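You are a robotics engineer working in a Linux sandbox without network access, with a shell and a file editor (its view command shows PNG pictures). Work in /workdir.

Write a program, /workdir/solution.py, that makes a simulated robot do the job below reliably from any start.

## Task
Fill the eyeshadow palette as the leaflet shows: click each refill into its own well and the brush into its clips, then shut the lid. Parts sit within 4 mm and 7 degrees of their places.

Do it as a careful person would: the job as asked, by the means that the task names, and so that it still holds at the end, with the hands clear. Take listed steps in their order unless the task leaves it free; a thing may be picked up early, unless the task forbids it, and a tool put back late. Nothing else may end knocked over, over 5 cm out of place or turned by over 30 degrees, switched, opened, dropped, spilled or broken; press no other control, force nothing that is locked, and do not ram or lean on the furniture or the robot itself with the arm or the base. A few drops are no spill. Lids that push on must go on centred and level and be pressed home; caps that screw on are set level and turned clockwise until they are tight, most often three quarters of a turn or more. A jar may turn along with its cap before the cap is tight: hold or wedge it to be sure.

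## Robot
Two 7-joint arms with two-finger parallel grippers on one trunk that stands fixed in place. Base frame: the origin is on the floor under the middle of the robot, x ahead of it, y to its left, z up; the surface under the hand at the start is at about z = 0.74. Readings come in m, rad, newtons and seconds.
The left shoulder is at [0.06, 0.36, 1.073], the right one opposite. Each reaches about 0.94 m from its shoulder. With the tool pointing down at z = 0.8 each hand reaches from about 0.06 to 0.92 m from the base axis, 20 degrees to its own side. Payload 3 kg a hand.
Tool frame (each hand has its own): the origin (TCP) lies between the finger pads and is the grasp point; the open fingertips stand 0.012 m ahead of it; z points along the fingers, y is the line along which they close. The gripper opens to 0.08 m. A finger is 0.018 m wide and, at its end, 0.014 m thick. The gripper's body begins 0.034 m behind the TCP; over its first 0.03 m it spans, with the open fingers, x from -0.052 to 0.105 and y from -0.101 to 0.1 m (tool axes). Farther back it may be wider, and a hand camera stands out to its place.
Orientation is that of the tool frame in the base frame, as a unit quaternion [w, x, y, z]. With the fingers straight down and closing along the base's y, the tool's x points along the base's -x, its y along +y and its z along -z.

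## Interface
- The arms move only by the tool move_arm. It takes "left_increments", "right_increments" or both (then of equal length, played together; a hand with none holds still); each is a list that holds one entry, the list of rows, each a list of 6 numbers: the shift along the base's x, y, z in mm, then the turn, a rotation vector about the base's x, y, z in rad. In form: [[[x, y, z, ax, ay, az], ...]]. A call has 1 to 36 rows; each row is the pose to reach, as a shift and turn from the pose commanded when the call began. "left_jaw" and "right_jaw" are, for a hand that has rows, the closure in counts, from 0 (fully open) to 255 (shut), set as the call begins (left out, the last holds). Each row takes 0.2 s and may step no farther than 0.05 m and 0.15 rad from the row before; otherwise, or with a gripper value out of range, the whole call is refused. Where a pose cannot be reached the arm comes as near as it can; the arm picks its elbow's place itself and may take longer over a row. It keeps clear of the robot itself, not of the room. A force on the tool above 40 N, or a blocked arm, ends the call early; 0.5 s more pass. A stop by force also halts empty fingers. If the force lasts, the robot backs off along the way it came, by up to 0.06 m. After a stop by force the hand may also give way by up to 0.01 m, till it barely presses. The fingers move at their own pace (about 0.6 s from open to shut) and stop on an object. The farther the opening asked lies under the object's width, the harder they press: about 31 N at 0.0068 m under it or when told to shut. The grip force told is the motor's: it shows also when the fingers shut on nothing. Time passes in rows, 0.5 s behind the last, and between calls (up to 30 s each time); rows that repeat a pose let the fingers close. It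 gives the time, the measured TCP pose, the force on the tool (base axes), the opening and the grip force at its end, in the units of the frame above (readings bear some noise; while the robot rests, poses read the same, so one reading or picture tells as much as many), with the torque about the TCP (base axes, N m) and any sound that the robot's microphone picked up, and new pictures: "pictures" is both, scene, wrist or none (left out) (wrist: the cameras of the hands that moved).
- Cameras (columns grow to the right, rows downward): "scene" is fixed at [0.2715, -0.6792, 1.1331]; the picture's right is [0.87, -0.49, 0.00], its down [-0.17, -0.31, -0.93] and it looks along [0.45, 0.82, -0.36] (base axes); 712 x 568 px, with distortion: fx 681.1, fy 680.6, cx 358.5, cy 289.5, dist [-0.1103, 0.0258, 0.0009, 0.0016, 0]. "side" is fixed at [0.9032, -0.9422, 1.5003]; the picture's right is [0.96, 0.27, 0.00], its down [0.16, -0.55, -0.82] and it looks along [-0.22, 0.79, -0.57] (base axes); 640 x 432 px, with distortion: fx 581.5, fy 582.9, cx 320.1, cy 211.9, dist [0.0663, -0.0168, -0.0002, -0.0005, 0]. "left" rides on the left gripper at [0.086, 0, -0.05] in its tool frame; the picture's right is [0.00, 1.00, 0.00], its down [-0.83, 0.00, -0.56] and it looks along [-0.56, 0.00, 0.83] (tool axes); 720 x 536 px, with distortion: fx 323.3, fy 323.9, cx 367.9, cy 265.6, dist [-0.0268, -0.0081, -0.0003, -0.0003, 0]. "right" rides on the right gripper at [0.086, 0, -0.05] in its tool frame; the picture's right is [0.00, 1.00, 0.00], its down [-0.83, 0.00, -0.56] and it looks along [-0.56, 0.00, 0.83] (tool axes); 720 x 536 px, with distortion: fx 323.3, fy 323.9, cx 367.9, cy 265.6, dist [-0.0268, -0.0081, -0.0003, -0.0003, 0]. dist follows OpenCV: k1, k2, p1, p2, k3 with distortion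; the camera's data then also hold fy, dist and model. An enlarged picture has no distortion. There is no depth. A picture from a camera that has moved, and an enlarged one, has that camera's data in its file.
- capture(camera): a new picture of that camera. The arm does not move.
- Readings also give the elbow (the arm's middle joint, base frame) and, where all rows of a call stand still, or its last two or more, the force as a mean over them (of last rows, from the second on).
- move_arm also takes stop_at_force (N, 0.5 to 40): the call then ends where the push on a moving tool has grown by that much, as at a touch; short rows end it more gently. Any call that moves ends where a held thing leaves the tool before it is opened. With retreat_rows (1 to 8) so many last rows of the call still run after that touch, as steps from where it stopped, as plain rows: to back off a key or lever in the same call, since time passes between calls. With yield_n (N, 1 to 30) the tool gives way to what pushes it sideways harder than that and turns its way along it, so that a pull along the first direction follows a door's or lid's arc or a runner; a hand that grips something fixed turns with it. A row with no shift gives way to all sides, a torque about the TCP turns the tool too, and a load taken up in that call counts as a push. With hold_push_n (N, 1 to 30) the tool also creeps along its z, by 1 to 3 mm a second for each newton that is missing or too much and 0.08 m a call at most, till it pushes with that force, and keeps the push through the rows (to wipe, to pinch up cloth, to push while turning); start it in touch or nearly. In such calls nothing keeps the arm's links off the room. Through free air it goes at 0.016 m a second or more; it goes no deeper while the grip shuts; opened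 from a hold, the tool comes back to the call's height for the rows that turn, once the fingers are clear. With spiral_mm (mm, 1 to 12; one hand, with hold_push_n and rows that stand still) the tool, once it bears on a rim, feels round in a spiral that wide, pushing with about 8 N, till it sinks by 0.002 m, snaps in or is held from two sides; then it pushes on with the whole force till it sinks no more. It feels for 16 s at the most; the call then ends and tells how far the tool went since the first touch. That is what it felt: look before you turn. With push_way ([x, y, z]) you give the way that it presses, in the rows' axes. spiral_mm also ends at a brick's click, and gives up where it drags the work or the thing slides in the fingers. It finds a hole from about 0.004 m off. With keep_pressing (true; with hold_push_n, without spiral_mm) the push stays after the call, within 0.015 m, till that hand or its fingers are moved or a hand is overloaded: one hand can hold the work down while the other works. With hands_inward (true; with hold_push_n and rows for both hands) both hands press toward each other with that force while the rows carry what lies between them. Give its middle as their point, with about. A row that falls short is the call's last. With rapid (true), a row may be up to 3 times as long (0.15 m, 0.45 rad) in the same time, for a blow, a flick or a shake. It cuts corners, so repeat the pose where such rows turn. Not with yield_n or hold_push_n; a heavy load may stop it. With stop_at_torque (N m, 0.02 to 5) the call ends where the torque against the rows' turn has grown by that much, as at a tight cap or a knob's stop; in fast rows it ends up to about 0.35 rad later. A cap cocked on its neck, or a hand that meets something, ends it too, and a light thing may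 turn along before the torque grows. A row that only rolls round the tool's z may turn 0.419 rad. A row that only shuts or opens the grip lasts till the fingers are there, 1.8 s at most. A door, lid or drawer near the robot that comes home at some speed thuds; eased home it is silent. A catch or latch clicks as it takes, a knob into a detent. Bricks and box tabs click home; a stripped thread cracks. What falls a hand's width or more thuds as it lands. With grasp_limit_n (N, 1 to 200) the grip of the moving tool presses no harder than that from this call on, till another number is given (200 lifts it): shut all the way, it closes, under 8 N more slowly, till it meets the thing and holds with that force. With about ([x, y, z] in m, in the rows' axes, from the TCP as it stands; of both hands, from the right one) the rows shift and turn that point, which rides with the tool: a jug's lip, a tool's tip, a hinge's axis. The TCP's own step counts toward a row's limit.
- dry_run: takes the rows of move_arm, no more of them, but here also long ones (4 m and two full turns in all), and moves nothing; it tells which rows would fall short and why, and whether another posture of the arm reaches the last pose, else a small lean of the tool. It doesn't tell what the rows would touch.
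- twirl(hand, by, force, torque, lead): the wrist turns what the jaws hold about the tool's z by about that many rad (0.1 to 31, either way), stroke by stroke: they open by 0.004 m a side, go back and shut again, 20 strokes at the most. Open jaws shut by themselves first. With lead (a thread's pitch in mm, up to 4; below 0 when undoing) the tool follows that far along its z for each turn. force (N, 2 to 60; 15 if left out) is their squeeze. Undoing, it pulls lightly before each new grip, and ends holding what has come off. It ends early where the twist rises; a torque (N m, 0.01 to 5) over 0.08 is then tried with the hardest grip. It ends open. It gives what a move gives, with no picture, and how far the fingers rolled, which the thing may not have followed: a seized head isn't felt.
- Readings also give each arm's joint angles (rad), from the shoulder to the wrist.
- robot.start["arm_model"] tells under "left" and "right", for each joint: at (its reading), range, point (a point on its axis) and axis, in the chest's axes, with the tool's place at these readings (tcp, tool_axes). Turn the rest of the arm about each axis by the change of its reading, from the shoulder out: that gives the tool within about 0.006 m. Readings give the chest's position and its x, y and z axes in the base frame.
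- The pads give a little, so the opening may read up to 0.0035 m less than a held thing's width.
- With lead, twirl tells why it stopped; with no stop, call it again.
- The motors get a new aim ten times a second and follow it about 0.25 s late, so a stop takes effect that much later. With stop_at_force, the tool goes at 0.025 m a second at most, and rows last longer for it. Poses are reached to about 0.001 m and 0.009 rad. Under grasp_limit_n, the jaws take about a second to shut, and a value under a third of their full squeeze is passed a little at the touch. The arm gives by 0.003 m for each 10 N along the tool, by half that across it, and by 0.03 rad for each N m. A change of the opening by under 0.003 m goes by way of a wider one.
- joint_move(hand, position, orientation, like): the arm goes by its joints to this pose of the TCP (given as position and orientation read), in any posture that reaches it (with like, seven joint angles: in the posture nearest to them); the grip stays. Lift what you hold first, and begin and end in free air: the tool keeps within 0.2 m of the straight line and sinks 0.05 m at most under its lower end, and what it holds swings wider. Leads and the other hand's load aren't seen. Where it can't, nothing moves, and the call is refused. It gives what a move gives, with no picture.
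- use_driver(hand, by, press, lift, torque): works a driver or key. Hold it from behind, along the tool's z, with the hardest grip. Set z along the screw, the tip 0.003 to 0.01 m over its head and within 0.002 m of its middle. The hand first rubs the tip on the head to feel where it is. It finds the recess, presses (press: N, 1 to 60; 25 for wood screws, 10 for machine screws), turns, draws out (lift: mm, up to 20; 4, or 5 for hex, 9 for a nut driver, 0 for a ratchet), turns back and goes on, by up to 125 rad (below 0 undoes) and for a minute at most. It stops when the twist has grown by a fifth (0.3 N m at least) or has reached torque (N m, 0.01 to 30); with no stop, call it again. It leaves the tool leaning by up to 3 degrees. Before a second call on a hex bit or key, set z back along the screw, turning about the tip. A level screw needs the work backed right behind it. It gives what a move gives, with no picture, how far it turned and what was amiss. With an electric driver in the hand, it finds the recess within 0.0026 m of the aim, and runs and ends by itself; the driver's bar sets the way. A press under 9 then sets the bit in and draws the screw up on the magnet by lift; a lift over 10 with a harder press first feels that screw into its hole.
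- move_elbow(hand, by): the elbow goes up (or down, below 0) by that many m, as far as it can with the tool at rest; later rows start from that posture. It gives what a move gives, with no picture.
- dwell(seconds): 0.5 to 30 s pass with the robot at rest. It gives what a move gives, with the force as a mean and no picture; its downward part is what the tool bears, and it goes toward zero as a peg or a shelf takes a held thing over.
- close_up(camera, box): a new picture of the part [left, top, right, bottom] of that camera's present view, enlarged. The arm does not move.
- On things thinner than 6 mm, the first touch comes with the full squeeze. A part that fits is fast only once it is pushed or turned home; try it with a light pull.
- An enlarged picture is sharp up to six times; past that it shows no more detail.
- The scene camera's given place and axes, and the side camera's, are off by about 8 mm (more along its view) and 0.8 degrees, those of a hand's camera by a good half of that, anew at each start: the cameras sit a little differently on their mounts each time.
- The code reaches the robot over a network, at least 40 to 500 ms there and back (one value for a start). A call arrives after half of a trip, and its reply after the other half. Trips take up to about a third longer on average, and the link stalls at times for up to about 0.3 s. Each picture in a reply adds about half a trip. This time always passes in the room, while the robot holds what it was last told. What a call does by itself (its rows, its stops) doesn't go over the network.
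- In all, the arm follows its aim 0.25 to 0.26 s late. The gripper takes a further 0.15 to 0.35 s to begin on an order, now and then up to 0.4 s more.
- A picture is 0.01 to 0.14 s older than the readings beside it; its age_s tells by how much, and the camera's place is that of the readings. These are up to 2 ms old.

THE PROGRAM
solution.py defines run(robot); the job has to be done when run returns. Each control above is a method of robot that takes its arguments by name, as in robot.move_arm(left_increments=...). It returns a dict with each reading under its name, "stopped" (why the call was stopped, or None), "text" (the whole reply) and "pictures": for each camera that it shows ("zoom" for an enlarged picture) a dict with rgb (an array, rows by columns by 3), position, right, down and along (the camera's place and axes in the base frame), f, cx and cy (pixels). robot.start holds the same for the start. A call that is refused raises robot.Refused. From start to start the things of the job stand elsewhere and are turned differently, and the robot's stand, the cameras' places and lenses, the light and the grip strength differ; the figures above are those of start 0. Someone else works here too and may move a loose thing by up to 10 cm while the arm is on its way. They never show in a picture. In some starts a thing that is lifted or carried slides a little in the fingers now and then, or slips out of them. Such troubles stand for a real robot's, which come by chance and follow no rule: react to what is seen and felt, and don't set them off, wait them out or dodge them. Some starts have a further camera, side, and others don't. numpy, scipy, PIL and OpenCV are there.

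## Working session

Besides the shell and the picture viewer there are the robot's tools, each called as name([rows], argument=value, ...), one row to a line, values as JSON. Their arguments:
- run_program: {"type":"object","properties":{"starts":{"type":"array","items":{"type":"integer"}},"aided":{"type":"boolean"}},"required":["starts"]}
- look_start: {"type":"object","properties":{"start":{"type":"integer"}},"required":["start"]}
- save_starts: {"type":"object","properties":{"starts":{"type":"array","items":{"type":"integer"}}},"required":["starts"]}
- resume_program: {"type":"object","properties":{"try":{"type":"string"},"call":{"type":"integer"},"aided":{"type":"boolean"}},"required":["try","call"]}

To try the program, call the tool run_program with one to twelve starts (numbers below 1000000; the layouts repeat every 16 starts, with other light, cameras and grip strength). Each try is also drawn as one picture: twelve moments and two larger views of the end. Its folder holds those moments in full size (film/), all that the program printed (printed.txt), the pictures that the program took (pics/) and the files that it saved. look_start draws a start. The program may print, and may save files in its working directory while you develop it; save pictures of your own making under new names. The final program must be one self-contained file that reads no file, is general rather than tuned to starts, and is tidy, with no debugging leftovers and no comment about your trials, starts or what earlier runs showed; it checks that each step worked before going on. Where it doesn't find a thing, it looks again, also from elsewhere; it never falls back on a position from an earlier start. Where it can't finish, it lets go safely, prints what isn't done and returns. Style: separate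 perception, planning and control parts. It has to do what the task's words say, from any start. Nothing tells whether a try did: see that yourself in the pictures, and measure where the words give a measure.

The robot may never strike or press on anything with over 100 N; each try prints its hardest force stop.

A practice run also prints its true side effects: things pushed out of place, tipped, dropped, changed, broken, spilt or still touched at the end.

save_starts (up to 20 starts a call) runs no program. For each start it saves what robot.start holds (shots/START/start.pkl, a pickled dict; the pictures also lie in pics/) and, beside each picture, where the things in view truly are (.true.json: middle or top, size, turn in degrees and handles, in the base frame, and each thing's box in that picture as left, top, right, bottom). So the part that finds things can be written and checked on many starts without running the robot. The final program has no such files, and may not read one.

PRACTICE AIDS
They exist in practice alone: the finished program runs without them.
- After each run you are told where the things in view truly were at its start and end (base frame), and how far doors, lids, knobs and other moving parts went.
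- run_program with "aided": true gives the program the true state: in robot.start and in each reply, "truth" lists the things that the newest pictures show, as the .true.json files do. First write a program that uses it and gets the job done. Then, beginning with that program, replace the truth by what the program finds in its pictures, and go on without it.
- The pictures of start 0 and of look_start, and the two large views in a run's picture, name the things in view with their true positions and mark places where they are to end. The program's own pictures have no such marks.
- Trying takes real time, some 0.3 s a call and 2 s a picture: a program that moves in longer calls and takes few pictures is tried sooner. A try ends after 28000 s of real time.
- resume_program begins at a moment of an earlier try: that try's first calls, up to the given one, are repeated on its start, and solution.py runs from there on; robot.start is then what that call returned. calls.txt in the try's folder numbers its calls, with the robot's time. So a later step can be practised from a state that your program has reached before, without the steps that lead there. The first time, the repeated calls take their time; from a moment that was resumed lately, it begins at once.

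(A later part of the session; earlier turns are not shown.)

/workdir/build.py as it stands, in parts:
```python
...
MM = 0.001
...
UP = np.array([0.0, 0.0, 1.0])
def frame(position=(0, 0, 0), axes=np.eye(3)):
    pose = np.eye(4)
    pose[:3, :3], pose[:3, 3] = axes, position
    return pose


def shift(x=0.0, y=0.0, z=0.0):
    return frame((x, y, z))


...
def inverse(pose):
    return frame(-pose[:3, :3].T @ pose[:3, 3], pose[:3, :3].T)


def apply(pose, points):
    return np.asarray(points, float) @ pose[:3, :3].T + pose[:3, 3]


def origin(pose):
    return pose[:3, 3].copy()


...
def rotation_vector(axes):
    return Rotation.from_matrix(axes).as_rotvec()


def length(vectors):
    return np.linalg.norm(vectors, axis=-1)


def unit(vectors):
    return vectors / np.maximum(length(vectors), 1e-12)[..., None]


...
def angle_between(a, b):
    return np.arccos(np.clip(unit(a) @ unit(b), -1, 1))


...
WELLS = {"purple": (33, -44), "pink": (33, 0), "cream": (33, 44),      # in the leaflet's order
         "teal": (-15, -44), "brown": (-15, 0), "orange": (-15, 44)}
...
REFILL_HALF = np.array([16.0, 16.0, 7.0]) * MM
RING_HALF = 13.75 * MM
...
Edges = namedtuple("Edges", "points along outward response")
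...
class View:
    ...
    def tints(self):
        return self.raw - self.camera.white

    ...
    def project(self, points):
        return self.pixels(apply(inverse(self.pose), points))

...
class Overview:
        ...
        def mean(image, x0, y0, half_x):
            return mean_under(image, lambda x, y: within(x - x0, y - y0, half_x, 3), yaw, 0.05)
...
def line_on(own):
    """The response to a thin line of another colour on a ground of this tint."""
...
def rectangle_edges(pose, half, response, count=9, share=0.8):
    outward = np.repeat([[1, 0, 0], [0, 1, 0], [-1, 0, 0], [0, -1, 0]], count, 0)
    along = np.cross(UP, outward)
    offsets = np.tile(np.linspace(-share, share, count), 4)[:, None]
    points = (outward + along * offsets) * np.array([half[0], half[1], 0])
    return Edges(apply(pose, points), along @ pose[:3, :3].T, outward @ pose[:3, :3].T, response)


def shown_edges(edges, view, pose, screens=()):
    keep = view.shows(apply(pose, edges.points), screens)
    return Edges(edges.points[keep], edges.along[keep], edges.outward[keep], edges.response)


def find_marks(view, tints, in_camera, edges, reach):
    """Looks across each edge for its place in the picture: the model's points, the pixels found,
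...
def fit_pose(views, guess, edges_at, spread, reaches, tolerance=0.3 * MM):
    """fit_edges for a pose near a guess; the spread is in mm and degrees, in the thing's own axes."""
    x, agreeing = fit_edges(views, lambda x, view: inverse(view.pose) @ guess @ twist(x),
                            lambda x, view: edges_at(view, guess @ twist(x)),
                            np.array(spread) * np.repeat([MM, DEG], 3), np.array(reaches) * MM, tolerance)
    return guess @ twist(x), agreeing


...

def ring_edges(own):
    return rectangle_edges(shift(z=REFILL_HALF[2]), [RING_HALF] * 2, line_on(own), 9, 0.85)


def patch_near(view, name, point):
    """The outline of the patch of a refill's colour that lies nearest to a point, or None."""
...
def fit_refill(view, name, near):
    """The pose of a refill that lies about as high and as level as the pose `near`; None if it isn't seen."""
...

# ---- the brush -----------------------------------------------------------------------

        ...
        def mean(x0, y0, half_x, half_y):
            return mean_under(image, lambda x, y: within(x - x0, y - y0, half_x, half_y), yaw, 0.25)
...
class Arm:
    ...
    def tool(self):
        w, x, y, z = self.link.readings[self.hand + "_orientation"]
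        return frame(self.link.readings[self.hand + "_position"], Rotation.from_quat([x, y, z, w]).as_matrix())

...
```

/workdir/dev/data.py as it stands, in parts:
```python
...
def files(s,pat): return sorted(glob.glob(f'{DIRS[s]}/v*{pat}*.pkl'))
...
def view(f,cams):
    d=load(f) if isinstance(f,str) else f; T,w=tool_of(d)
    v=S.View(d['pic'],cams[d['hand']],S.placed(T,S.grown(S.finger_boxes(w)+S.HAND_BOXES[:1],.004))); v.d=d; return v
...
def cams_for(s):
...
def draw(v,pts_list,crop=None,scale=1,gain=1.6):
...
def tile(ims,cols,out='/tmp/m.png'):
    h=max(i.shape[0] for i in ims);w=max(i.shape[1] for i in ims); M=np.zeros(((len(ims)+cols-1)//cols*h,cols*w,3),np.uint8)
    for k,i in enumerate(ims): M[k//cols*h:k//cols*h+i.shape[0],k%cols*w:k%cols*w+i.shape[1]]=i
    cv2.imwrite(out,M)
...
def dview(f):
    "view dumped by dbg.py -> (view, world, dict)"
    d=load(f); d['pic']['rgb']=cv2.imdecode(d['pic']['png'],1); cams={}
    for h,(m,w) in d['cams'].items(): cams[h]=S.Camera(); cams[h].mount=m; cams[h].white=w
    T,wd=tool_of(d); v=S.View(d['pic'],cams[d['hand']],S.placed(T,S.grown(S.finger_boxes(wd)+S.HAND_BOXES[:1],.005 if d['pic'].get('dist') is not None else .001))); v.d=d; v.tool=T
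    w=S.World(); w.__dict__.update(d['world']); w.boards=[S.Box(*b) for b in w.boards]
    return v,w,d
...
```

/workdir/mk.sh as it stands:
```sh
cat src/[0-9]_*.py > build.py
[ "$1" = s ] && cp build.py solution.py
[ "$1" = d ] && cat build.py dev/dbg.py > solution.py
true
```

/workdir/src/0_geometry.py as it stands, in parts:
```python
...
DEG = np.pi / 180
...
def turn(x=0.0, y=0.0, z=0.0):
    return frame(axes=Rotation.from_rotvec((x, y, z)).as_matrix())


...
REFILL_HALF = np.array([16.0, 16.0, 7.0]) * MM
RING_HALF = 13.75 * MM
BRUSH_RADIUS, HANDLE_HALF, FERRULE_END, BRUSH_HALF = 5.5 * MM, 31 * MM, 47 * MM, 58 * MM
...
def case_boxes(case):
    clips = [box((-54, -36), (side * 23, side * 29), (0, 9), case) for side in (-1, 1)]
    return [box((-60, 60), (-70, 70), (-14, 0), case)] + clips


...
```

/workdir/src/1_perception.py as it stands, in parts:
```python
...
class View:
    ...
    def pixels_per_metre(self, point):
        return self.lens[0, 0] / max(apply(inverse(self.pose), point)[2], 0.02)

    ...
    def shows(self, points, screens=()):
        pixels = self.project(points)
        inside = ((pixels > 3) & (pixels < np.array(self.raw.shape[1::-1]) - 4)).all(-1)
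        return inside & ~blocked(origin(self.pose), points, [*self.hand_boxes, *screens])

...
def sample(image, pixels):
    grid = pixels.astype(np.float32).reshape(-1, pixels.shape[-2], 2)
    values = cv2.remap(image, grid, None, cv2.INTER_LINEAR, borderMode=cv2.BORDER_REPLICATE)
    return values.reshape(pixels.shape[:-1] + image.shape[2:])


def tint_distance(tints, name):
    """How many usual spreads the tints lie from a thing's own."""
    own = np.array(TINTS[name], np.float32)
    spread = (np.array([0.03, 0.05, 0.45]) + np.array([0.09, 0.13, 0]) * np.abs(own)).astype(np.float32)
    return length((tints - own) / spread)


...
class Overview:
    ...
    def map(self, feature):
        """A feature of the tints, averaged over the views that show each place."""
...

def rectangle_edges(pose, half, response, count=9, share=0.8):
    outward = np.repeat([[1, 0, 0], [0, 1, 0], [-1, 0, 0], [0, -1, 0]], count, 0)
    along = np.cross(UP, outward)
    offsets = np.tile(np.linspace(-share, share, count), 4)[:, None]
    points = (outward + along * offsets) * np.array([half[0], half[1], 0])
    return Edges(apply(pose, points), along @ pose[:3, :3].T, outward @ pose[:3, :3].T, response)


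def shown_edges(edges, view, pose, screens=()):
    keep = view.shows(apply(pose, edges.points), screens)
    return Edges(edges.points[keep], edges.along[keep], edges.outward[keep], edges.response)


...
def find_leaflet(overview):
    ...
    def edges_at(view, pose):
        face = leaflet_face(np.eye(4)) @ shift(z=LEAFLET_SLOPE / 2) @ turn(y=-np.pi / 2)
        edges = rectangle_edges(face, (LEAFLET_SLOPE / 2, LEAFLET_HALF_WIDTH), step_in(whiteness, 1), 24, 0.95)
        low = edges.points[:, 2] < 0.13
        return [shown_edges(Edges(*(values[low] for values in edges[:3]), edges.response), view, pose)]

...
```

```bash
cd /workdir && ls runs/011_start21 | head -80 | tr '\n' ' '; echo; cat runs/011_start21/printed.txt | cut -c1-220 | head -70; python3 dev/data.py 011_start21 65 81 98 101 114 125
```

```text
calls.txt film film.png pics printed.txt solution.py v003.pkl v005.pkl v008.pkl v010.pkl v012.pkl v014.pkl v016.pkl v018.pkl v020.pkl v022.pkl v024.pkl v027.pkl v029.pkl v031.pkl v033.pkl v035.pkl v037.pkl v039.pkl v041.pkl v043.pkl v045.pkl v048.pkl v050.pkl v052.pkl v054.pkl v057.pkl v065.pkl v073.pkl v075.pkl v081.pkl v089.pkl v092.pkl v098.pkl v101.pkl v105.pkl v107.pkl v110.pkl v112.pkl v114.pkl v116.pkl v118.pkl v121.pkl v123.pkl v125.pkl v127.pkl v129.pkl v132.pkl v134.pkl v136.pkl v138.pkl v140.pkl v143.pkl v145.pkl v147.pkl v149.pkl v151.pkl v154.pkl v156.pkl v158.pkl v160.pkl v162.pkl v165.pkl v167.pkl v169.pkl v171.pkl v173.pkl v176.pkl v178.pkl v180.pkl v182.pkl v184.pkl v187.pkl v189.pkl v191.pkl 
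 calib [660.7 -55.9 753.2] tilt 0.0 yaw 8 [array([-1.6, -0.9, -5.3]), array([ 4.3, -2.5, -1.9])]
 examine 39 orange 1 [683.1 336.  747.5] tilt 0.2 yaw 19 [0.683, 0.336, 0.747]
 examine 41 brown 1 [601.1 214.7 747.1] tilt 0.1 yaw 6 [0.601, 0.215, 0.747]
 examine 43 cream 3 [695.1 189.7 756.2] tilt 0.2 yaw 16 [0.695, 0.189, 0.756]
 examine 45 purple 1 [638.8  72.9 747.2] tilt 0.1 yaw 81 [0.639, 0.073, 0.747]
 examine 50 brush 3 [ 724.4 -285.9  753.3] tilt 1.1 yaw 4 [0.725, -0.286, 0.754]
 examine 52 pink 1 [ 543.9 -307.3  746.1] tilt 0.1 yaw 83 [0.544, -0.307, 0.747]
 examine 54 teal 1 [ 688.5 -397.8  746.1] tilt 0.2 yaw 68 [0.688, -0.398, 0.747]
done: finding the things
 pick 54 purple right grip[ 0.  0. 10.] p-0.0 [0.64 0.07 0.76 0.   0.   1.41] 0.2
  held w 0.0313 [638.7  72.5 746.1] tilt 0.1 yaw 81
setback: the purple is not seen between the fingers
 lay 66 [ 0.66  0.06  0.76  0.   -0.    0.  ]
 examine 73 purple 1 [659.6  59.9 746.3] tilt 0.0 yaw 0 [0.66, 0.06, 0.747]
 pick 73 purple right grip[ 0.  0. 10.] p-0.0 [ 0.66  0.06  0.76 -0.   -0.    0.  ] 0.18
  held w 0.0311 [659.7  59.7 746.3] tilt 0.1 yaw 0
setback: the purple is not seen between the fingers
 lay 82 [ 0.66  0.06  0.76  0.   -0.    0.  ]
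 examine 89 purple 1 [659.   60.4 746.2] tilt 0.1 yaw -0 [0.659, 0.06, 0.747]
 pick 89 purple left grip[-0.1  0.  11.1] p-8.0 [ 0.66  0.06  0.76 -0.   -0.14 -0.  ] 0.42
  held w 0.0311 [659.3  60.4 747.7] tilt 0.0 yaw 0
  aim 98 grip[ 7.2 -2.4 14.9] p-36.0 miss [-6.27 -2.73 14.91] [ 0.7 27.8  5. ] drop 5.3
setback: the purple is not seen between the fingers
setback: the purple slipped out of the fingers
 examine 114 purple 1 None [0.695, -0.068, 0.761]
setback: the purple was not found
 examine 125 purple 1 None [0.695, -0.068, 0.761]
setback: the purple was not found
 examine 136 purple 1 None [0.695, -0.068, 0.761]
setback: the purple was not found
 examine 147 purple 1 None [0.695, -0.068, 0.761]
setback: the purple was not found
 examine 158 purple 1 None [0.695, -0.068, 0.761]
setback: the purple was not found
 examine 169 purple 1 None [0.695, -0.068, 0.761]
setback: the purple was not found
 examine 180 purple 1 None [0.695, -0.068, 0.761]
setback: the purple was not found
 examine 191 purple 1 None [0.695, -0.068, 0.761]
setback: the purple was not found
 examine 202 purple 1 None [0.695, -0.068, 0.761]
setback: the purple was not found
   call 208 move_arm stopped in row 13 (left hand): the arm was blocked (forearm on something outside); the com []
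setback: the left arm was stopped: stopped in row 13 (left hand): the arm was blocked (forearm on something outside); the commanded pose is now the measured one
not done: purple, pink, cream, teal, brown, orange, brush, shutting the lid
```

View /tmp/m.png

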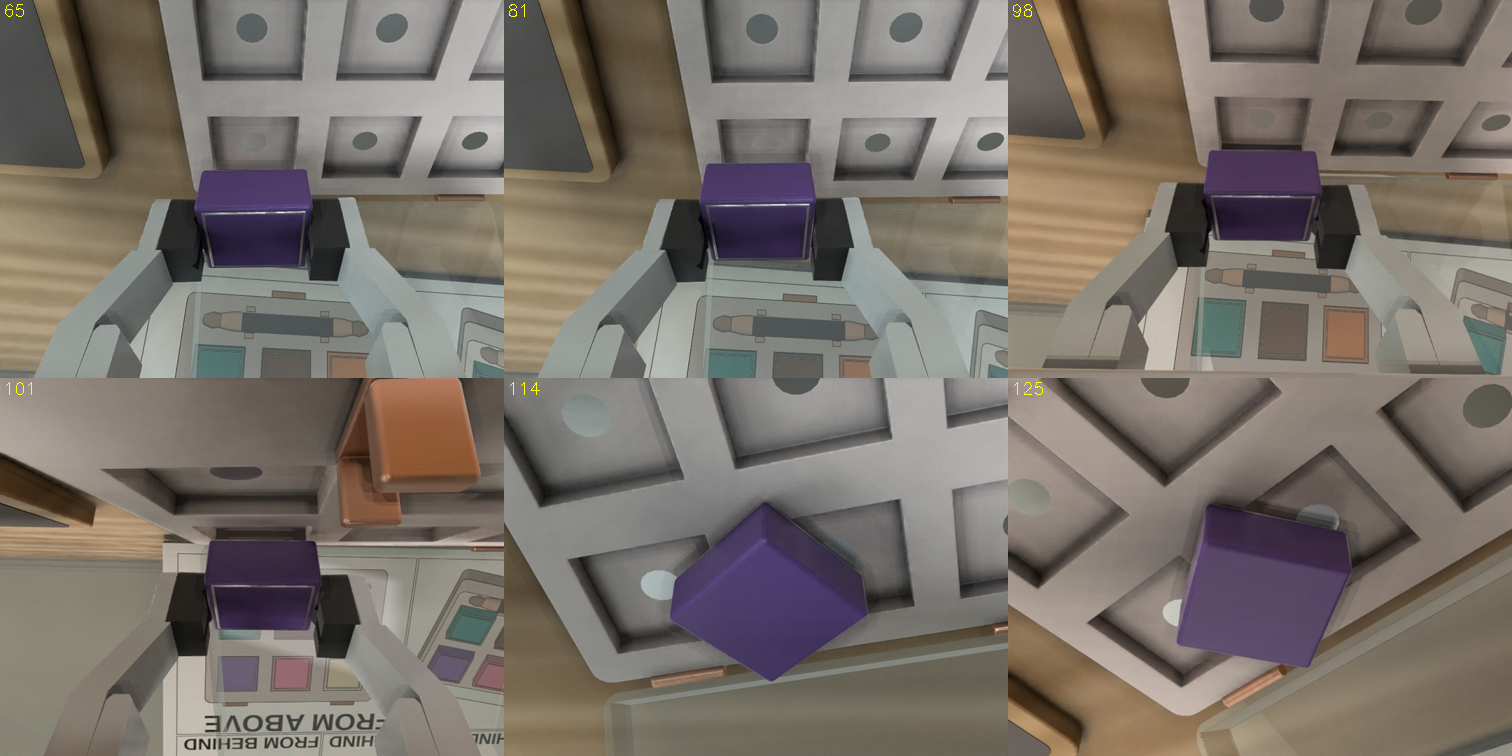

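```bash
cd /workdir && cat > /tmp/t10.py <<'E'
import sys; sys.path.insert(0,'/workdir/dev')
from data import *
ims=[]
for n in (65,98):
    v,w,d=dview(f'runs/011_start21/v{n:03d}.pkl')
    name,grip=d['held']; near=v.tool@grip
    print(n,S.origin(near),d['truth']['purple']['centre'])
    outline=S.patch_near(v,name,S.origin(near))
    inside = cv2.fillPoly(np.zeros(v.raw.shape[:2], np.uint8), [outline], 1)
    own = np.median(v.tints[inside > 0], 0); print(own)
    pose,ag=S.fit_pose([v], near, lambda *_: [S.ring_edges(own)],[8, 8, 8, 15, 15, 10], [2, 1.2, 0.8, 0.5], 0.2 * S.MM)
    print(ag,(S.inverse(near)@pose)[:3,3]*1000,np.degrees(S.rotation_vector((S.inverse(near)@pose)[:3,:3])))
    R=S.ring_edges(own).points
    ims.append(draw(v,[(S.apply(near,R),(0,0,255)),(S.apply(pose,R),(0,255,0)),(outline[::8].astype(float),(0,255,255))],(S.origin(near),.027,740),gain=2))
tile(ims,2)
E
python3 /tmp/t10.py
```

```text
65 [ 0.7   -0.094  0.782] [0.701, -0.094, 0.783]
[ 0.232  0.559 -1.179]
0.75 [0.744 0.237 0.259] [-0.313 -0.16   0.26 ]
98 [ 0.701 -0.095  0.781] [0.701, -0.095, 0.78]
[ 0.247  0.53  -1.106]
0.75 [ 0.824  0.258 -0.359] [-0.257 -0.756  0.019]
```

View /tmp/m.png

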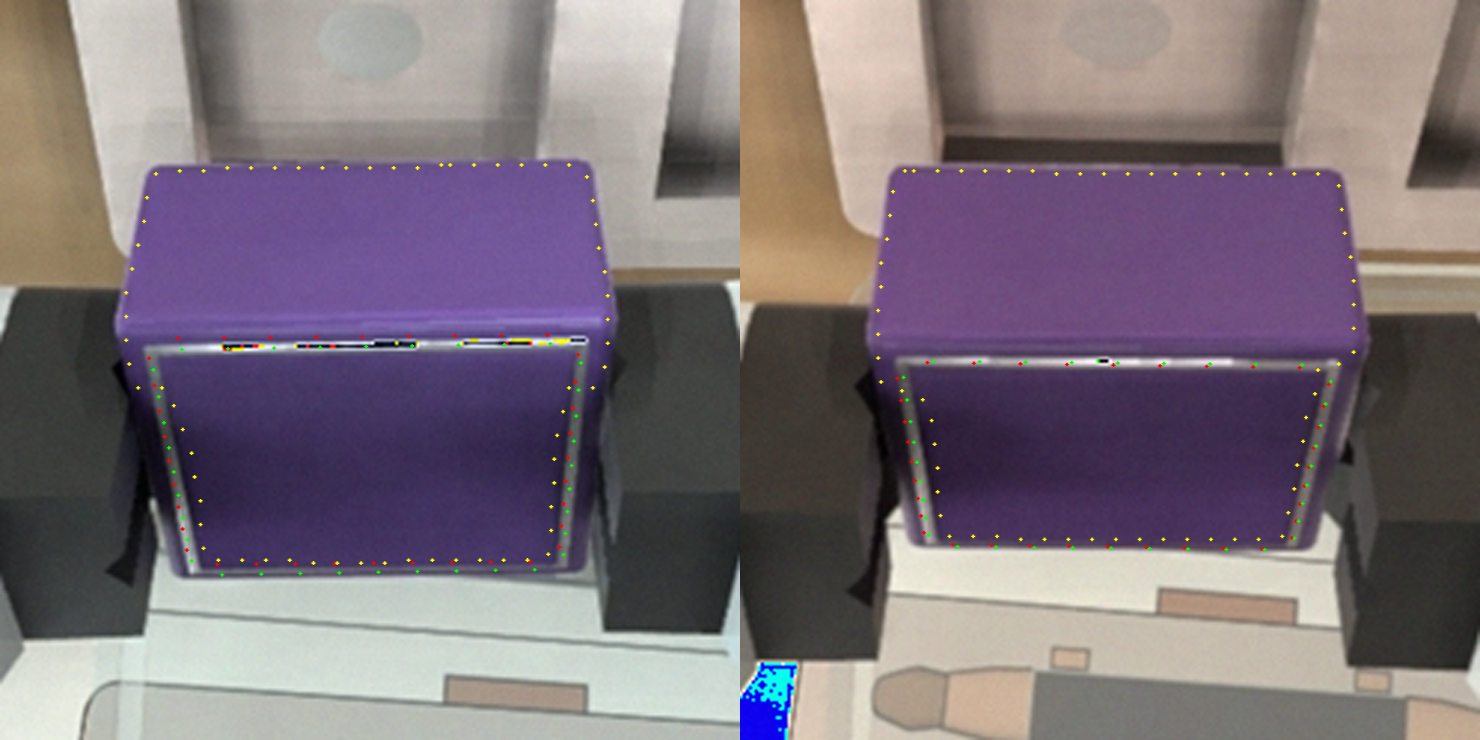

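```bash
cd /workdir && cat /tmp/t4.py; python3 - <<'E'
import re
p='src/1_perception.py'; s=open(p).read()
a=s.index('def ring_edges(own):'); b=s.index('# ---- the brush ---')
new='''def colour_step(profiles, _):
    """The response to an edge between any two colours."""
    return length((np.roll(profiles, 2, 1) - np.roll(profiles, -2, 1)) * [1, 1, 0.3])


def ring_edges(eye, own):
    """The silver ring on a refill's top, but for a side that merges with the outline from this eye."""
    ring = rectangle_edges(shift(z=RING_HEIGHT), [RING_HALF] * 2, line_on(own), 9, 0.85)
    sight = eye - ring.points
    return some_edges(ring, np.arctan2(sight[:, 2], -(sight * ring.outward).sum(1)) % (1.5 * np.pi) - 1.7 > -0.95 + 9 * (eye[2] < 0.02))


def outline_edges(eye):
    """The outline of a refill, a box with rounded edges, from an eye in its frame."""
    core, pieces = REFILL_HALF - REFILL_ROUNDING, []
    for (i, j, k), (a, b) in itertools.product(((0, 1, 2), (1, 2, 0), (2, 0, 1)), itertools.product((-1, 1), repeat=2)):
        if (a * eye[j] > core[j]) != (b * eye[k] > core[k]):
            axes = np.eye(3)
            middle = a * core[j] * axes[j] + b * core[k] * axes[k]
            outward = unit(np.cross(axes[i], eye - middle))
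            outward *= np.sign(outward @ middle)
            pieces += [(middle + REFILL_ROUNDING * outward + share * core[i] * axes[i], axes[i], outward)
                       for share in np.linspace(-0.8, 0.8, 3 if i == 2 else 6)]
    return Edges(*np.array(pieces).transpose(1, 0, 2), colour_step)

'''
open('/tmp/new_refill.txt','w').write(new)
E
cat > /tmp/t11.py <<'E'
import sys; sys.path.insert(0,'/workdir/dev')
from data import *
from build import *
RING_HEIGHT=.007; REFILL_ROUNDING=.0012
def some_edges(e,keep): return Edges(e.points[keep],e.along[keep],e.outward[keep],e.response)
exec(open('/tmp/new_refill.txt').read())
def ring_edges(eye, own):
    ring = rectangle_edges(shift(z=RING_HEIGHT), [RING_HALF] * 2, line_on(own), 9, 0.85)
    sight = eye - ring.points
    return some_edges(ring, (sight[:,2]>.02)&(np.arctan2(sight[:, 2], -(sight * ring.outward).sum(1))>.75))
items=[]
for s in (16,18,21,24,27,30):
    cams,case=cams_for(s)
    for n in WELLS:
        v=view(files(s,'zoom_'+n)[0],cams); c=np.array(v.d['truth'][n]['centre']); p=fit_refill(v,n,shift(*c)); items.append((v,n,p))
for k in (65,81,98):
    v,w,d=dview(f'runs/011_start21/v{k:03d}.pkl'); items+= [(v,'purple',v.tool@d['held'][1])]*4
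data=[]
for v,n,p in items:
    outline=patch_near(v,n,origin(p)); inside = cv2.fillPoly(np.zeros(v.raw.shape[:2], np.uint8), [outline], 1); own = np.median(v.tints[inside > 0], 0)
    def E(view,pose):
        eye=apply(inverse(pose),origin(view.pose)); return [ring_edges(eye,own),shown_edges(outline_edges(eye),view,pose)]
    q,ag=fit_pose([v],p,E,[8,8,8,15,15,10],[2,1.2,.8,.5],.25*MM)
    eye=apply(inverse(q),origin(v.pose)); out=[]
    for e in E(v,q):
        pts,found,across,clear=find_marks(v,v.tints,inverse(v.pose)@q,e,.8*MM)
        miss=-((v.project(apply(q,pts))-found)*across).sum(1)*1000; out.append((e,miss,clear))
    e,m,c=out[1]; top=(e.points[:,2]>.005)&(e.along[:,2]==0); bot=(e.points[:,2]<-.005)&(e.along[:,2]==0); ver=e.along[:,2]==1
    f=lambda k:np.median(m[k&c]) if (k&c).any() else np.nan
    print(n[:4],round(ag,2),len(out[0][1]),len(m),'ring',np.median(out[0][1]).round(2),'top/bot/ver',np.round([f(top),f(bot),f(ver)],2),(origin(q)-origin(p))*1000,np.degrees(angle_between(q[:3,2],UP)).round(1))
E
python3 /tmp/t11.py | uniq
```

```text
import sys; sys.path.insert(0,'/workdir/dev')
from data import *
import time
rows=[];t0=time.time()
for s in sorted(DIRS):
    cams,case=cams_for(s)
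    for f in files(s,'zoom'):
        n=f.split('_')[-1][:-4]
        if n=='brush': continue
        v=view(f,cams); t=v.d['truth'][n]; c=np.array(t['centre'])
        p=S.fit_refill(v,n,S.shift(c[0]+.005,c[1]-.004,.751))
        if p is None: print(s,n,'none',f); continue
        off=S.origin(case[v.d['hand']])-S.origin(tcase(v.d['truth']))
        e=(S.origin(p)-c-off)*1000; tilt=np.degrees(S.angle_between(p[:3,2],S.UP)); dy=np.degrees(S.wrapped(S.yaw_of(p)-np.radians(t['yaw']),np.pi/2))
        ray=S.unit(c-S.origin(v.pose)); rows.append([*e,e@ray,tilt-t['tilt'],dy if t['tilt']<3 else 0,S.length(c-S.origin(v.pose))])
        if abs(e).max()>1.8 or abs(tilt-t["tilt"])>1.5: print(s,n,np.round(rows[-1],1),t['tilt'])
rows=np.array(rows); print(len(rows),np.median(rows,0),rows.std(0),time.time()-t0, np.median(rows[:,3]/rows[:,6]/1000))
purp 1.0 36 30 ring 0.02 top/bot/ver [-0.04  0.01 -0.1 ] [ 0.131 -0.033 -0.21 ] 0.1
pink 1.0 36 30 ring 0.01 top/bot/ver [-0.04  0.01 -0.07] [ 0.226  0.058 -0.264] 0.2
crea 0.97 36 30 ring 0.01 top/bot/ver [ 0.   -0.02 -0.04] [-0.019  0.034  0.051] 0.2
teal 1.0 36 30 ring 0.01 top/bot/ver [-0.11 -0.01 -0.12] [ 0.363  0.1   -0.537] 0.2
brow 0.88 27 30 ring 0.02 top/bot/ver [-0.45  0.   -0.01] [ 0.639 -0.112 -1.539] 16.1
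oran 0.97 36 30 ring 0.01 top/bot/ver [-0.15  0.02 -0.08] [ 0.669 -0.368 -1.064] 0.5
purp 1.0 36 30 ring 0.01 top/bot/ver [-0.03  0.01 -0.04] [ 0.01   0.007 -0.069] 16.3
pink 1.0 36 30 ring 0.0 top/bot/ver [-0.03  0.01 -0.03] [-0.13   0.046  0.142] 0.2
crea 1.0 36 30 ring -0.0 top/bot/ver [ 0.01 -0.   -0.01] [0.003 0.007 0.012] 0.1
teal 1.0 36 30 ring 0.03 top/bot/ver [-0.1   0.01 -0.08] [ 0.519  0.118 -0.758] 0.4
brow 0.74 36 30 ring 0.0 top/bot/ver [-0.24 -0.09  0.08] [ 2.766  0.805 -2.987] 28.6
oran 1.0 36 30 ring 0.03 top/bot/ver [-0.17 -0.01 -0.19] [ 0.264 -0.049 -0.417] 0.5
purp 1.0 36 30 ring 0.01 top/bot/ver [-0.02  0.02 -0.11] [-0.049  0.044  0.059] 0.1
pink 1.0 36 30 ring -0.0 top/bot/ver [-0.    0.01 -0.06] [-0.113 -0.031  0.131] 0.3
crea 1.0 36 30 ring -0.01 top/bot/ver [ 0.03  0.   -0.01] [-0.006  0.001  0.04 ] 0.3
teal 1.0 36 30 ring 0.01 top/bot/ver [-0.08  0.   -0.13] [ 0.678 -0.158 -0.993] 0.4
brow 0.92 36 30 ring 0.0 top/bot/ver [-0.28  0.   -0.04] [ 0.537 -0.047 -0.727] 0.5
oran 0.92 36 30 ring 0.01 top/bot/ver [-0.2   0.   -0.09] [ 0.578  0.062 -0.828] 0.6
purp 1.0 36 30 ring 0.01 top/bot/ver [-0.04  0.01 -0.08] [-0.067  0.016  0.05 ] 0.2
pink 0.89 27 30 ring -0.0 top/bot/ver [-0.   -0.15 -0.03] [-0.953 -0.035  0.161] 22.1
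crea 1.0 36 30 ring -0.01 top/bot/ver [ 0.02  0.01 -0.01] [-0.199 -0.05   0.289] 0.0
teal 0.97 36 30 ring 0.01 top/bot/ver [-0.12  0.01 -0.1 ] [-0.083 -0.106  0.03 ] 24.6
brow 0.94 36 30 ring 0.02 top/bot/ver [-0.12 -0.02 -0.06] [ 1.026 -0.284 -1.411] 0.8
oran 0.91 36 30 ring 0.01 top/bot/ver [-0.15  0.01 -0.12] [-0.208  0.163  0.108] 0.9
purp 0.98 36 30 ring 0.01 top/bot/ver [-0.12  0.   -0.08] [ 0.142  0.024 -0.215] 0.2
pink 0.92 36 30 ring 0.01 top/bot/ver [-0.02 -0.   -0.03] [ 0.071  0.012 -0.103] 0.3
crea 1.0 36 30 ring 0.01 top/bot/ver [-0.01 -0.04 -0.02] [ 0.297 -0.061 -0.404] 0.3
teal 1.0 36 30 ring 0.0 top/bot/ver [-0.05 -0.    0.07] [-0.079 -0.033  0.021] 20.9
brow 0.97 36 30 ring 0.01 top/bot/ver [-0.06 -0.03 -0.11] [ 0.574 -0.123 -0.783] 0.3
oran 0.97 36 30 ring 0.01 top/bot/ver [-0.17 -0.   -0.24] [ 0.29  -0.021 -0.386] 0.3
purp 0.97 36 30 ring 0.0 top/bot/ver [-0.03  0.03 -0.15] [-0.12   0.033  0.122] 0.2
pink 1.0 36 30 ring 0.01 top/bot/ver [-0.02  0.03 -0.07] [-0.119 -0.034  0.089] 0.1
crea 0.92 36 30 ring -0.01 top/bot/ver [ 0.03  0.02 -0.01] [-0.125  0.051  0.343] 0.4
teal 1.0 36 30 ring 0.03 top/bot/ver [-0.12  0.   -0.13] [ 0.504  0.081 -0.768] 0.4
brow 0.86 36 30 ring 0.0 top/bot/ver [-0.33  0.   -0.17] [ 0.639 -0.008 -0.863] 0.8
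oran 0.82 36 30 ring 0.02 top/bot/ver [-0.26 -0.06 -0.2 ] [ 0.424 -0.2   -0.612] 0.7
purp 0.77 27 20 ring 0.03 top/bot/ver [-0.02 -0.54 -0.36] [-0.078  0.214  0.011] 2.4
purp 0.87 27 20 ring 0.0 top/bot/ver [-0.82  0.1  -0.06] [-0.056  0.361 -1.567] 1.4
purp 0.85 27 20 ring 0.05 top/bot/ver [-0.05 -0.39 -0.18] [ 0.466  0.332 -0.611] 0.4
```

```bash
cd /workdir && python3 - <<'E'
s=open('/tmp/new_refill.txt').read()
s=s.replace('''    return length((np.roll(profiles, 2, 1) - np.roll(profiles, -2, 1)) * [1, 1, 0.3])''','''    rgb = np.exp(profiles[..., 2:] + profiles * [1, 1, 0])
    steps = (np.roll(rgb, 2, 1) - np.roll(rgb, -2, 1)) / rgb.mean((1, 2), keepdims=True)
    return length(steps - 0.7 * steps.mean(2, keepdims=True))''')
open('/tmp/new_refill.txt','w').write(s)
E
cat >> /tmp/t11.py <<'E'
    if 'held' in v.d: 
        e=out[1][0]; pts,found,across,clear=find_marks(v,v.tints,inverse(v.pose)@q,e,.8*MM)
        ims=globals().setdefault('ims',{}); ims[id(v)]=draw(v,[(apply(q,e.points),(0,0,255)),(found,(0,255,0))],(origin(q),.024,740),gain=1.7)
tile(list(ims.values())[:2],2)
E
python3 /tmp/t11.py | uniq | tail -15
```

```text
purp 1.0 36 30 ring 0.01 top/bot/ver [-0.01 -0.03  0.01] [ 0.249  0.007 -0.329] 0.1
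pink 1.0 36 30 ring 0.02 top/bot/ver [-0.03 -0.02 -0.  ] [ 0.207 -0.064 -0.291] 0.2
crea 1.0 36 30 ring 0.02 top/bot/ver [-0.01 -0.05 -0.02] [ 0.451 -0.105 -0.63 ] 0.4
teal 1.0 36 30 ring 0.01 top/bot/ver [-0.02 -0.01  0.02] [ 0.013  0.    -0.05 ] 21.1
brow 1.0 36 30 ring 0.01 top/bot/ver [-0.07 -0.04  0.  ] [ 0.382 -0.068 -0.535] 0.2
oran 1.0 36 30 ring 0.02 top/bot/ver [-0.06 -0.02 -0.02] [ 0.383 -0.073 -0.53 ] 0.2
purp 1.0 36 30 ring 0.02 top/bot/ver [-0.03 -0.01 -0.08] [ 0.231 -0.057 -0.333] 0.4
pink 1.0 36 30 ring 0.02 top/bot/ver [-0.06 -0.02 -0.  ] [ 0.502  0.071 -0.543] 0.4
crea 0.92 36 30 ring 0.01 top/bot/ver [ 0.01 -0.02  0.  ] [ 0.195  0.061 -0.119] 0.4
teal 1.0 36 30 ring 0.02 top/bot/ver [-0.06  0.   -0.07] [ 0.319  0.053 -0.496] 0.2
brow 0.85 36 30 ring 0.01 top/bot/ver [-0.34  0.01 -0.14] [ 0.269 -0.044 -0.35 ] 0.5
oran 1.0 36 30 ring 0.02 top/bot/ver [-0.06 -0.04 -0.07] [ 0.426 -0.102 -0.589] 0.3
purp 0.98 27 20 ring 0.04 top/bot/ver [-0.13 -0.07 -0.08] [0.807 0.361 0.096] 0.4
purp 0.87 27 20 ring -0.02 top/bot/ver [-0.46  0.18  0.01] [-0.134  0.37  -1.451] 1.6
purp 0.98 27 20 ring 0.02 top/bot/ver [-0.04  0.03 -0.11] [ 0.422  0.326 -0.457] 0.4
```

View /tmp/m.png

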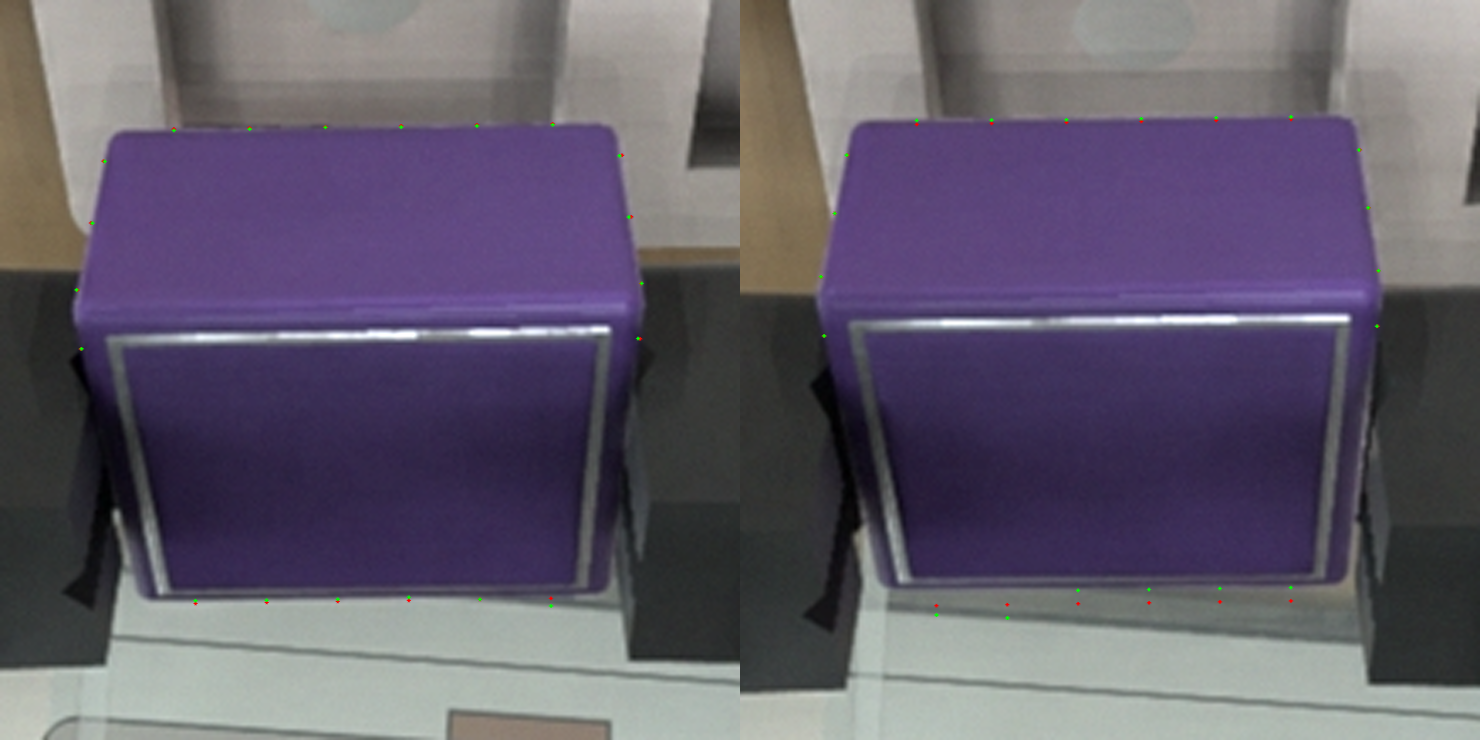

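```bash
cd /workdir && python3 - <<'E'
p='src/1_perception.py'; s=open(p).read()
a=s.index('def ring_edges(own):'); b=s.index('# ---- the brush ---')
new='''def ring_edges(eye, own):
    """The silver ring on a refill's top, but for a side that merges with the outline from this eye."""
    ring = rectangle_edges(shift(z=REFILL_HALF[2]), [RING_HALF] * 2, line_on(own), 9, 0.85)
    sight = eye - ring.points
    return some_edges(ring, (sight[:, 2] > 0.02) & (sight[:, 2] > -0.93 * (sight * ring.outward).sum(1)))


def outline_edges(eye, own):
    """The outline of a refill, a box with rounded edges, from an eye in its frame."""
    core, axes, marks = REFILL_HALF - REFILL_ROUNDING, np.eye(3), []
    for (i, j, k), a, b in itertools.product(((0, 1, 2), (1, 2, 0), (2, 0, 1)), (-1, 1), (-1, 1)):
        if (a * eye[j] > core[j]) != (b * eye[k] > core[k]):
            middle = a * core[j] * axes[j] + b * core[k] * axes[k]
            outward = unit(np.cross(axes[i], eye - middle))
            outward *= np.sign(outward @ middle)
            marks += [(middle + REFILL_ROUNDING * outward + share * core[i] * axes[i], axes[i], outward)
                      for share in np.linspace(-0.8, 0.8, 3 if i == 2 else 6)]
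    return Edges(*np.array(marks).transpose(1, 0, 2), border_of(own))


def patch_near(view, name, point):
    """The outline of the patch of a refill's colour that lies nearest to a point, or None."""
    scale = view.pixels_per_metre(point)
    mask = (cv2.blur(tint_distance(view.tints, name), (5, 5)) < 2.2).astype(np.uint8)
    size = int(2.5 * MM * scale) | 1
    mask = cv2.morphologyEx(mask, cv2.MORPH_CLOSE, np.ones((size, size), np.uint8))
    mask = cv2.morphologyEx(mask, cv2.MORPH_OPEN, np.ones((2 * size + 1,) * 2, np.uint8))
    outlines = [outline[:, 0] for outline in cv2.findContours(mask, cv2.RETR_EXTERNAL, cv2.CHAIN_APPROX_NONE)[0]
                if cv2.contourArea(outline) > (14 * MM * scale) ** 2]
    return min(outlines, key=lambda outline: length(outline.mean(0) - view.project(point)), default=None)


def refill_attitudes():
    """The turns at which a refill may rest: level, leaning, or standing on a side."""
    leans = [turn()] + [turn(lean * np.cos(way), lean * np.sin(way)) for lean, ways in ((12 * DEG, 6), (25 * DEG, 12))
                        for way in np.arange(ways) * 2 * np.pi / ways]
    return ([lean @ turn(z=yaw) for lean in leans for yaw in np.arange(0, 90, 5) * DEG]
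            + [turn(z=yaw) @ turn(y=np.pi / 2) for yaw in np.arange(0, 360, 6) * DEG])


def refill_guesses(view, own, patch, near):
    """Rough poses of a refill with this patch of colour, at about the height of a pose; best first."""
    eye, ray = origin(view.pose), view.ray((patch.min(0) + patch.max(0)) / 2)
    middle = eye + ray * ((origin(near) - eye) @ near[:3, 2]) / (ray @ near[:3, 2])
    scale = view.pixels_per_metre(middle)
    other = length((view.tints - own)[..., :2])
    lines = cv2.morphologyEx(other, cv2.MORPH_TOPHAT, np.ones((int(1.8 * MM * scale) | 1,) * 2, np.uint8))
    lines = cv2.GaussianBlur(np.clip(lines - 0.03, 0, 0.12), (0, 0), 0.7 * MM * scale)
    border = cv2.GaussianBlur(cv2.polylines(0 * lines, [patch], True, 1), (0, 0), 1.2 * MM * scale) * MM * scale
    nudges = np.array(list(itertools.product(np.arange(-7, 7.1), repeat=2))) * MM * scale
    scored = []
    for attitude in refill_attitudes():
        pose = frame(middle, near[:3, :3]) @ attitude
        ring, outline = (view.project(apply(pose, edges(apply(inverse(pose), eye), own).points)) + nudges[:, None]
                         for edges in (ring_edges, outline_edges))
        scores = 0.15 * sample(border, outline).mean(1) + (sample(lines, ring).sum(1) / 36 if ring.size else 0)
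        aside = view.pose[:3, :2] @ nudges[scores.argmax()] / scale
        scored.append((scores.max(), shift(*aside) @ pose))
    return [pose for _, pose in sorted(scored, key=lambda entry: -entry[0])]


def fit_refill(view, name, near, screens=()):
    """The pose of a refill that lies at about the pose `near`, though maybe turned; None if it isn't seen."""
    patch = patch_near(view, name, origin(near))
    if patch is None:
        return None
    own = np.median(view.tints[cv2.fillPoly(np.zeros(view.raw.shape[:2], np.uint8), [patch], 1) > 0], 0)

    def edges_at(_, pose):
        eye = apply(inverse(pose), origin(view.pose))
        return [shown_edges(edges(eye, own), view, pose, screens) for edges in (ring_edges, outline_edges)]

    def fitted(guess):
        pose, agreeing = fit_pose([view], guess, edges_at, [8, 8, 8, 15, 15, 10], [2.5, 1.5, 0.8, 0.5], 0.25 * MM)
        return agreeing - 0.1 * (not len(edges_at(view, pose)[0].points)), pose

    agreeing, pose = fitted(near)
    if agreeing < 0.85:
        guesses = refill_guesses(view, own, patch, near)[:12:2]
        agreeing, pose = max(map(fitted, guesses), key=lambda fit: fit[0])
        if agreeing < 0.75:
            agreeing, pose = max((fitted(guess @ turn(x=np.pi)) for guess in guesses), key=lambda fit: fit[0])
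    return pose if agreeing >= 0.75 else None


'''
s=s[:a]+new+s[b:]
s=s.replace('''def rectangle_edges(pose, half''','''def border_of(own):
    """The response to the border of a patch of this tint against any other colour."""
    def response(profiles, steps_per_mm):
        rgb = np.exp(profiles[..., 2:] + profiles * [1, 1, 0])
        steps = (np.roll(rgb, 2, 1) - np.roll(rgb, -2, 1)) / rgb.mean((1, 2), keepdims=True)
        other = length((profiles - own) * [1, 1, 0.08])
        near = range(2, int(steps_per_mm) + 3)
        inside, outside = (np.min([np.roll(other, side * k, 1) for k in near], 0) for side in (1, -1))
        return length(steps - 0.7 * steps.mean(2, keepdims=True)) * np.clip(outside / (inside + 0.02) - 1, 0, 1)
    return response


def rectangle_edges(pose, half''')
s=s.replace('''def shown_edges(edges, view, pose, screens=()):
    keep = view.shows(apply(pose, edges.points), screens)
    return Edges(edges.points[keep], edges.along[keep], edges.outward[keep], edges.response)
''','''def some_edges(edges, keep):
    return Edges(edges.points[keep], edges.along[keep], edges.outward[keep], edges.response)


def shown_edges(edges, view, pose, screens=()):
    return some_edges(edges, view.shows(apply(pose, edges.points), screens))
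''')
s=s.replace('''        low = edges.points[:, 2] < 0.13
        return [shown_edges(Edges(*(values[low] for values in edges[:3]), edges.response), view, pose)]''','''        return [shown_edges(some_edges(edges, edges.points[:, 2] < 0.13), view, pose)]''')
open(p,'w').write(s)
p='src/0_geometry.py'; s=open(p).read()
s=s.replace("RING_HALF = 13.75 * MM","RING_HALF, REFILL_ROUNDING = 13.75 * MM, 1.25 * MM")
open(p,'w').write(s)
E
sh mk.sh; python3 /tmp/t4.py; cat > /tmp/t12.py <<'E'
import sys; sys.path.insert(0,'/workdir/dev')
from data import *
import time
for k in (65,81,98,101,114,125,136,147):
    v,w,d=dview(f'runs/011_start21/v{k:03d}.pkl'); t=d['truth']['purple']
    near=v.tool@d['held'][1] if d['held'] else S.shift(*t['centre'])
    t0=time.time(); p=S.fit_refill(v,'purple',near,S.case_boxes(w.case))
    print(k,None if p is None else (S.origin(p)*1000,p[:3,2],(S.inverse(v.tool)@p)[:3,3]*1000),t['centre'],t.get('tilt'),round(time.time()-t0,2))
E
python3 /tmp/t12.py; sed -n 98,106p runs/011_start21/calls.txt | cut -c1-250
```

```text
16 brown none /workdir/runs/008_start16/v014_zoom_brown.pkl
18 brown [ 2.8  0.6 -2.6  3.7  8.1  0.   0.2] 21
24 pink [-1.3  0.   0.3 -1.   1.9  0.   0.2] 20
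26 purple [ 0.1 -0.5 -0.6  0.7 -7.4  0.   0.2] 20
26 orange [-1.1 -0.3  0.5 -1.   2.   0.   0.2] 26
27 teal [ 0.8  0.6 -0.7  1.1  1.5  0.   0.2] 21
95 [ 0.112  0.074  0.29  -0.184  0.216  0.     0.24 ] [0.618 0.431 0.5   0.651 1.188 0.371 0.013] 43.44704818725586 -0.0006477295440143235
65 (array([701.159, -93.443, 781.918]), array([0.004, 0.004, 1.   ]), array([-0.824,  0.237,  9.881])) [0.701, -0.094, 0.783] 0 0.04
81 (array([701.112, -95.934, 778.227]), array([0.005, 0.007, 1.   ]), array([ 0.445,  0.355, 11.772])) [0.701, -0.096, 0.779] 1 0.03
98 (array([701.035, -94.549, 780.541]), array([-0.005,  0.005,  1.   ]), array([-0.514,  0.262, 11.557])) [0.701, -0.095, 0.78] 1 0.04
101 (array([704.188, -92.269, 769.588]), array([-0.458, -0.031,  0.889]), array([-0.305,  0.484, 11.506])) [0.705, -0.093, 0.77] 28 0.03
114 (array([695.07 , -67.629, 759.843]), array([-0.006, -0.011, -1.   ]), array([-9.754,  2.476, 82.212])) [0.695, -0.068, 0.761] 180 0.5
125 None [0.695, -0.068, 0.761] 180 0.49
136 (array([695.192, -67.369, 759.959]), array([-0.005, -0.007, -1.   ]), array([-10.727,  -0.913,  78.313])) [0.695, -0.068, 0.761] 180 0.48
147 None [0.695, -0.068, 0.761] 180 0.46
98 203.3 s close_up
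99 207.6 s move_arm
100 209.6 s move_arm
101 209.7 s close_up
102 212.6 s move_arm
103 216.0 s move_arm
104 219.7 s move_arm
105 219.8 s capture
106 221.7 s move_arm
```

```bash
cd /workdir && cat > /tmp/t13.py <<'E'
import sys; sys.path.insert(0,'/workdir/dev')
from data import *
ims=[]
def case(v,n,near,scr=()):
    log=[]; orig=S.fit_pose
    def fp(*a,**k):
        r=orig(*a,**k); log.append((r[1],r[0],a[1],a[2])); return r
    S.fit_pose=fp; p=S.fit_refill(v,n,near,scr); S.fit_pose=orig
    print(n,[round(l[0],2) for l in log]); ag,q,g,E=max(log,key=lambda l:l[0])
    patch=S.patch_near(v,n,S.origin(near))
    ims.append(draw(v,[(S.apply(q,np.vstack([e.points for e in E(v,q)])),(0,255,0)),(patch[::10].astype(float),(0,255,255))],(S.origin(near),.032,370),gain=1.4))
for s,n in((16,'brown'),(18,'brown'),(26,'purple')):
    cams,_=cams_for(s); v=view(files(s,'zoom_'+n)[0],cams); c=v.d['truth'][n]['centre']; case(v,n,S.shift(c[0]+.005,c[1]-.004,.751))
v,w,d=dview(f'runs/011_start21/v125.pkl'); case(v,'purple',S.shift(*d['truth']['purple']['centre']),S.case_boxes(w.case))
tile(ims,4)
E
python3 /tmp/t13.py
```

```text
brown [np.float64(0.68), np.float64(0.72), np.float64(0.72), np.float64(0.72), np.float64(0.7), np.float64(0.42), np.float64(0.72), np.float64(0.57), np.float64(0.53), np.float64(0.53), np.float64(0.53), np.float64(0.43), np.float64(0.53)]
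brown [np.float64(0.38), np.float64(0.8), np.float64(0.73), np.float64(0.8), np.float64(0.63), np.float64(0.74), np.float64(0.68)]
purple [np.float64(0.17), np.float64(0.7), np.float64(0.73), np.float64(0.85), np.float64(0.71), np.float64(0.58), np.float64(0.71)]
purple [np.float64(0.11), np.float64(0.16), np.float64(0.15), np.float64(0.17), np.float64(0.13), np.float64(0.18), np.float64(0.08), np.float64(0.37), np.float64(0.26), np.float64(0.29), np.float64(0.23), np.float64(0.38), np.float64(0.09)]
```

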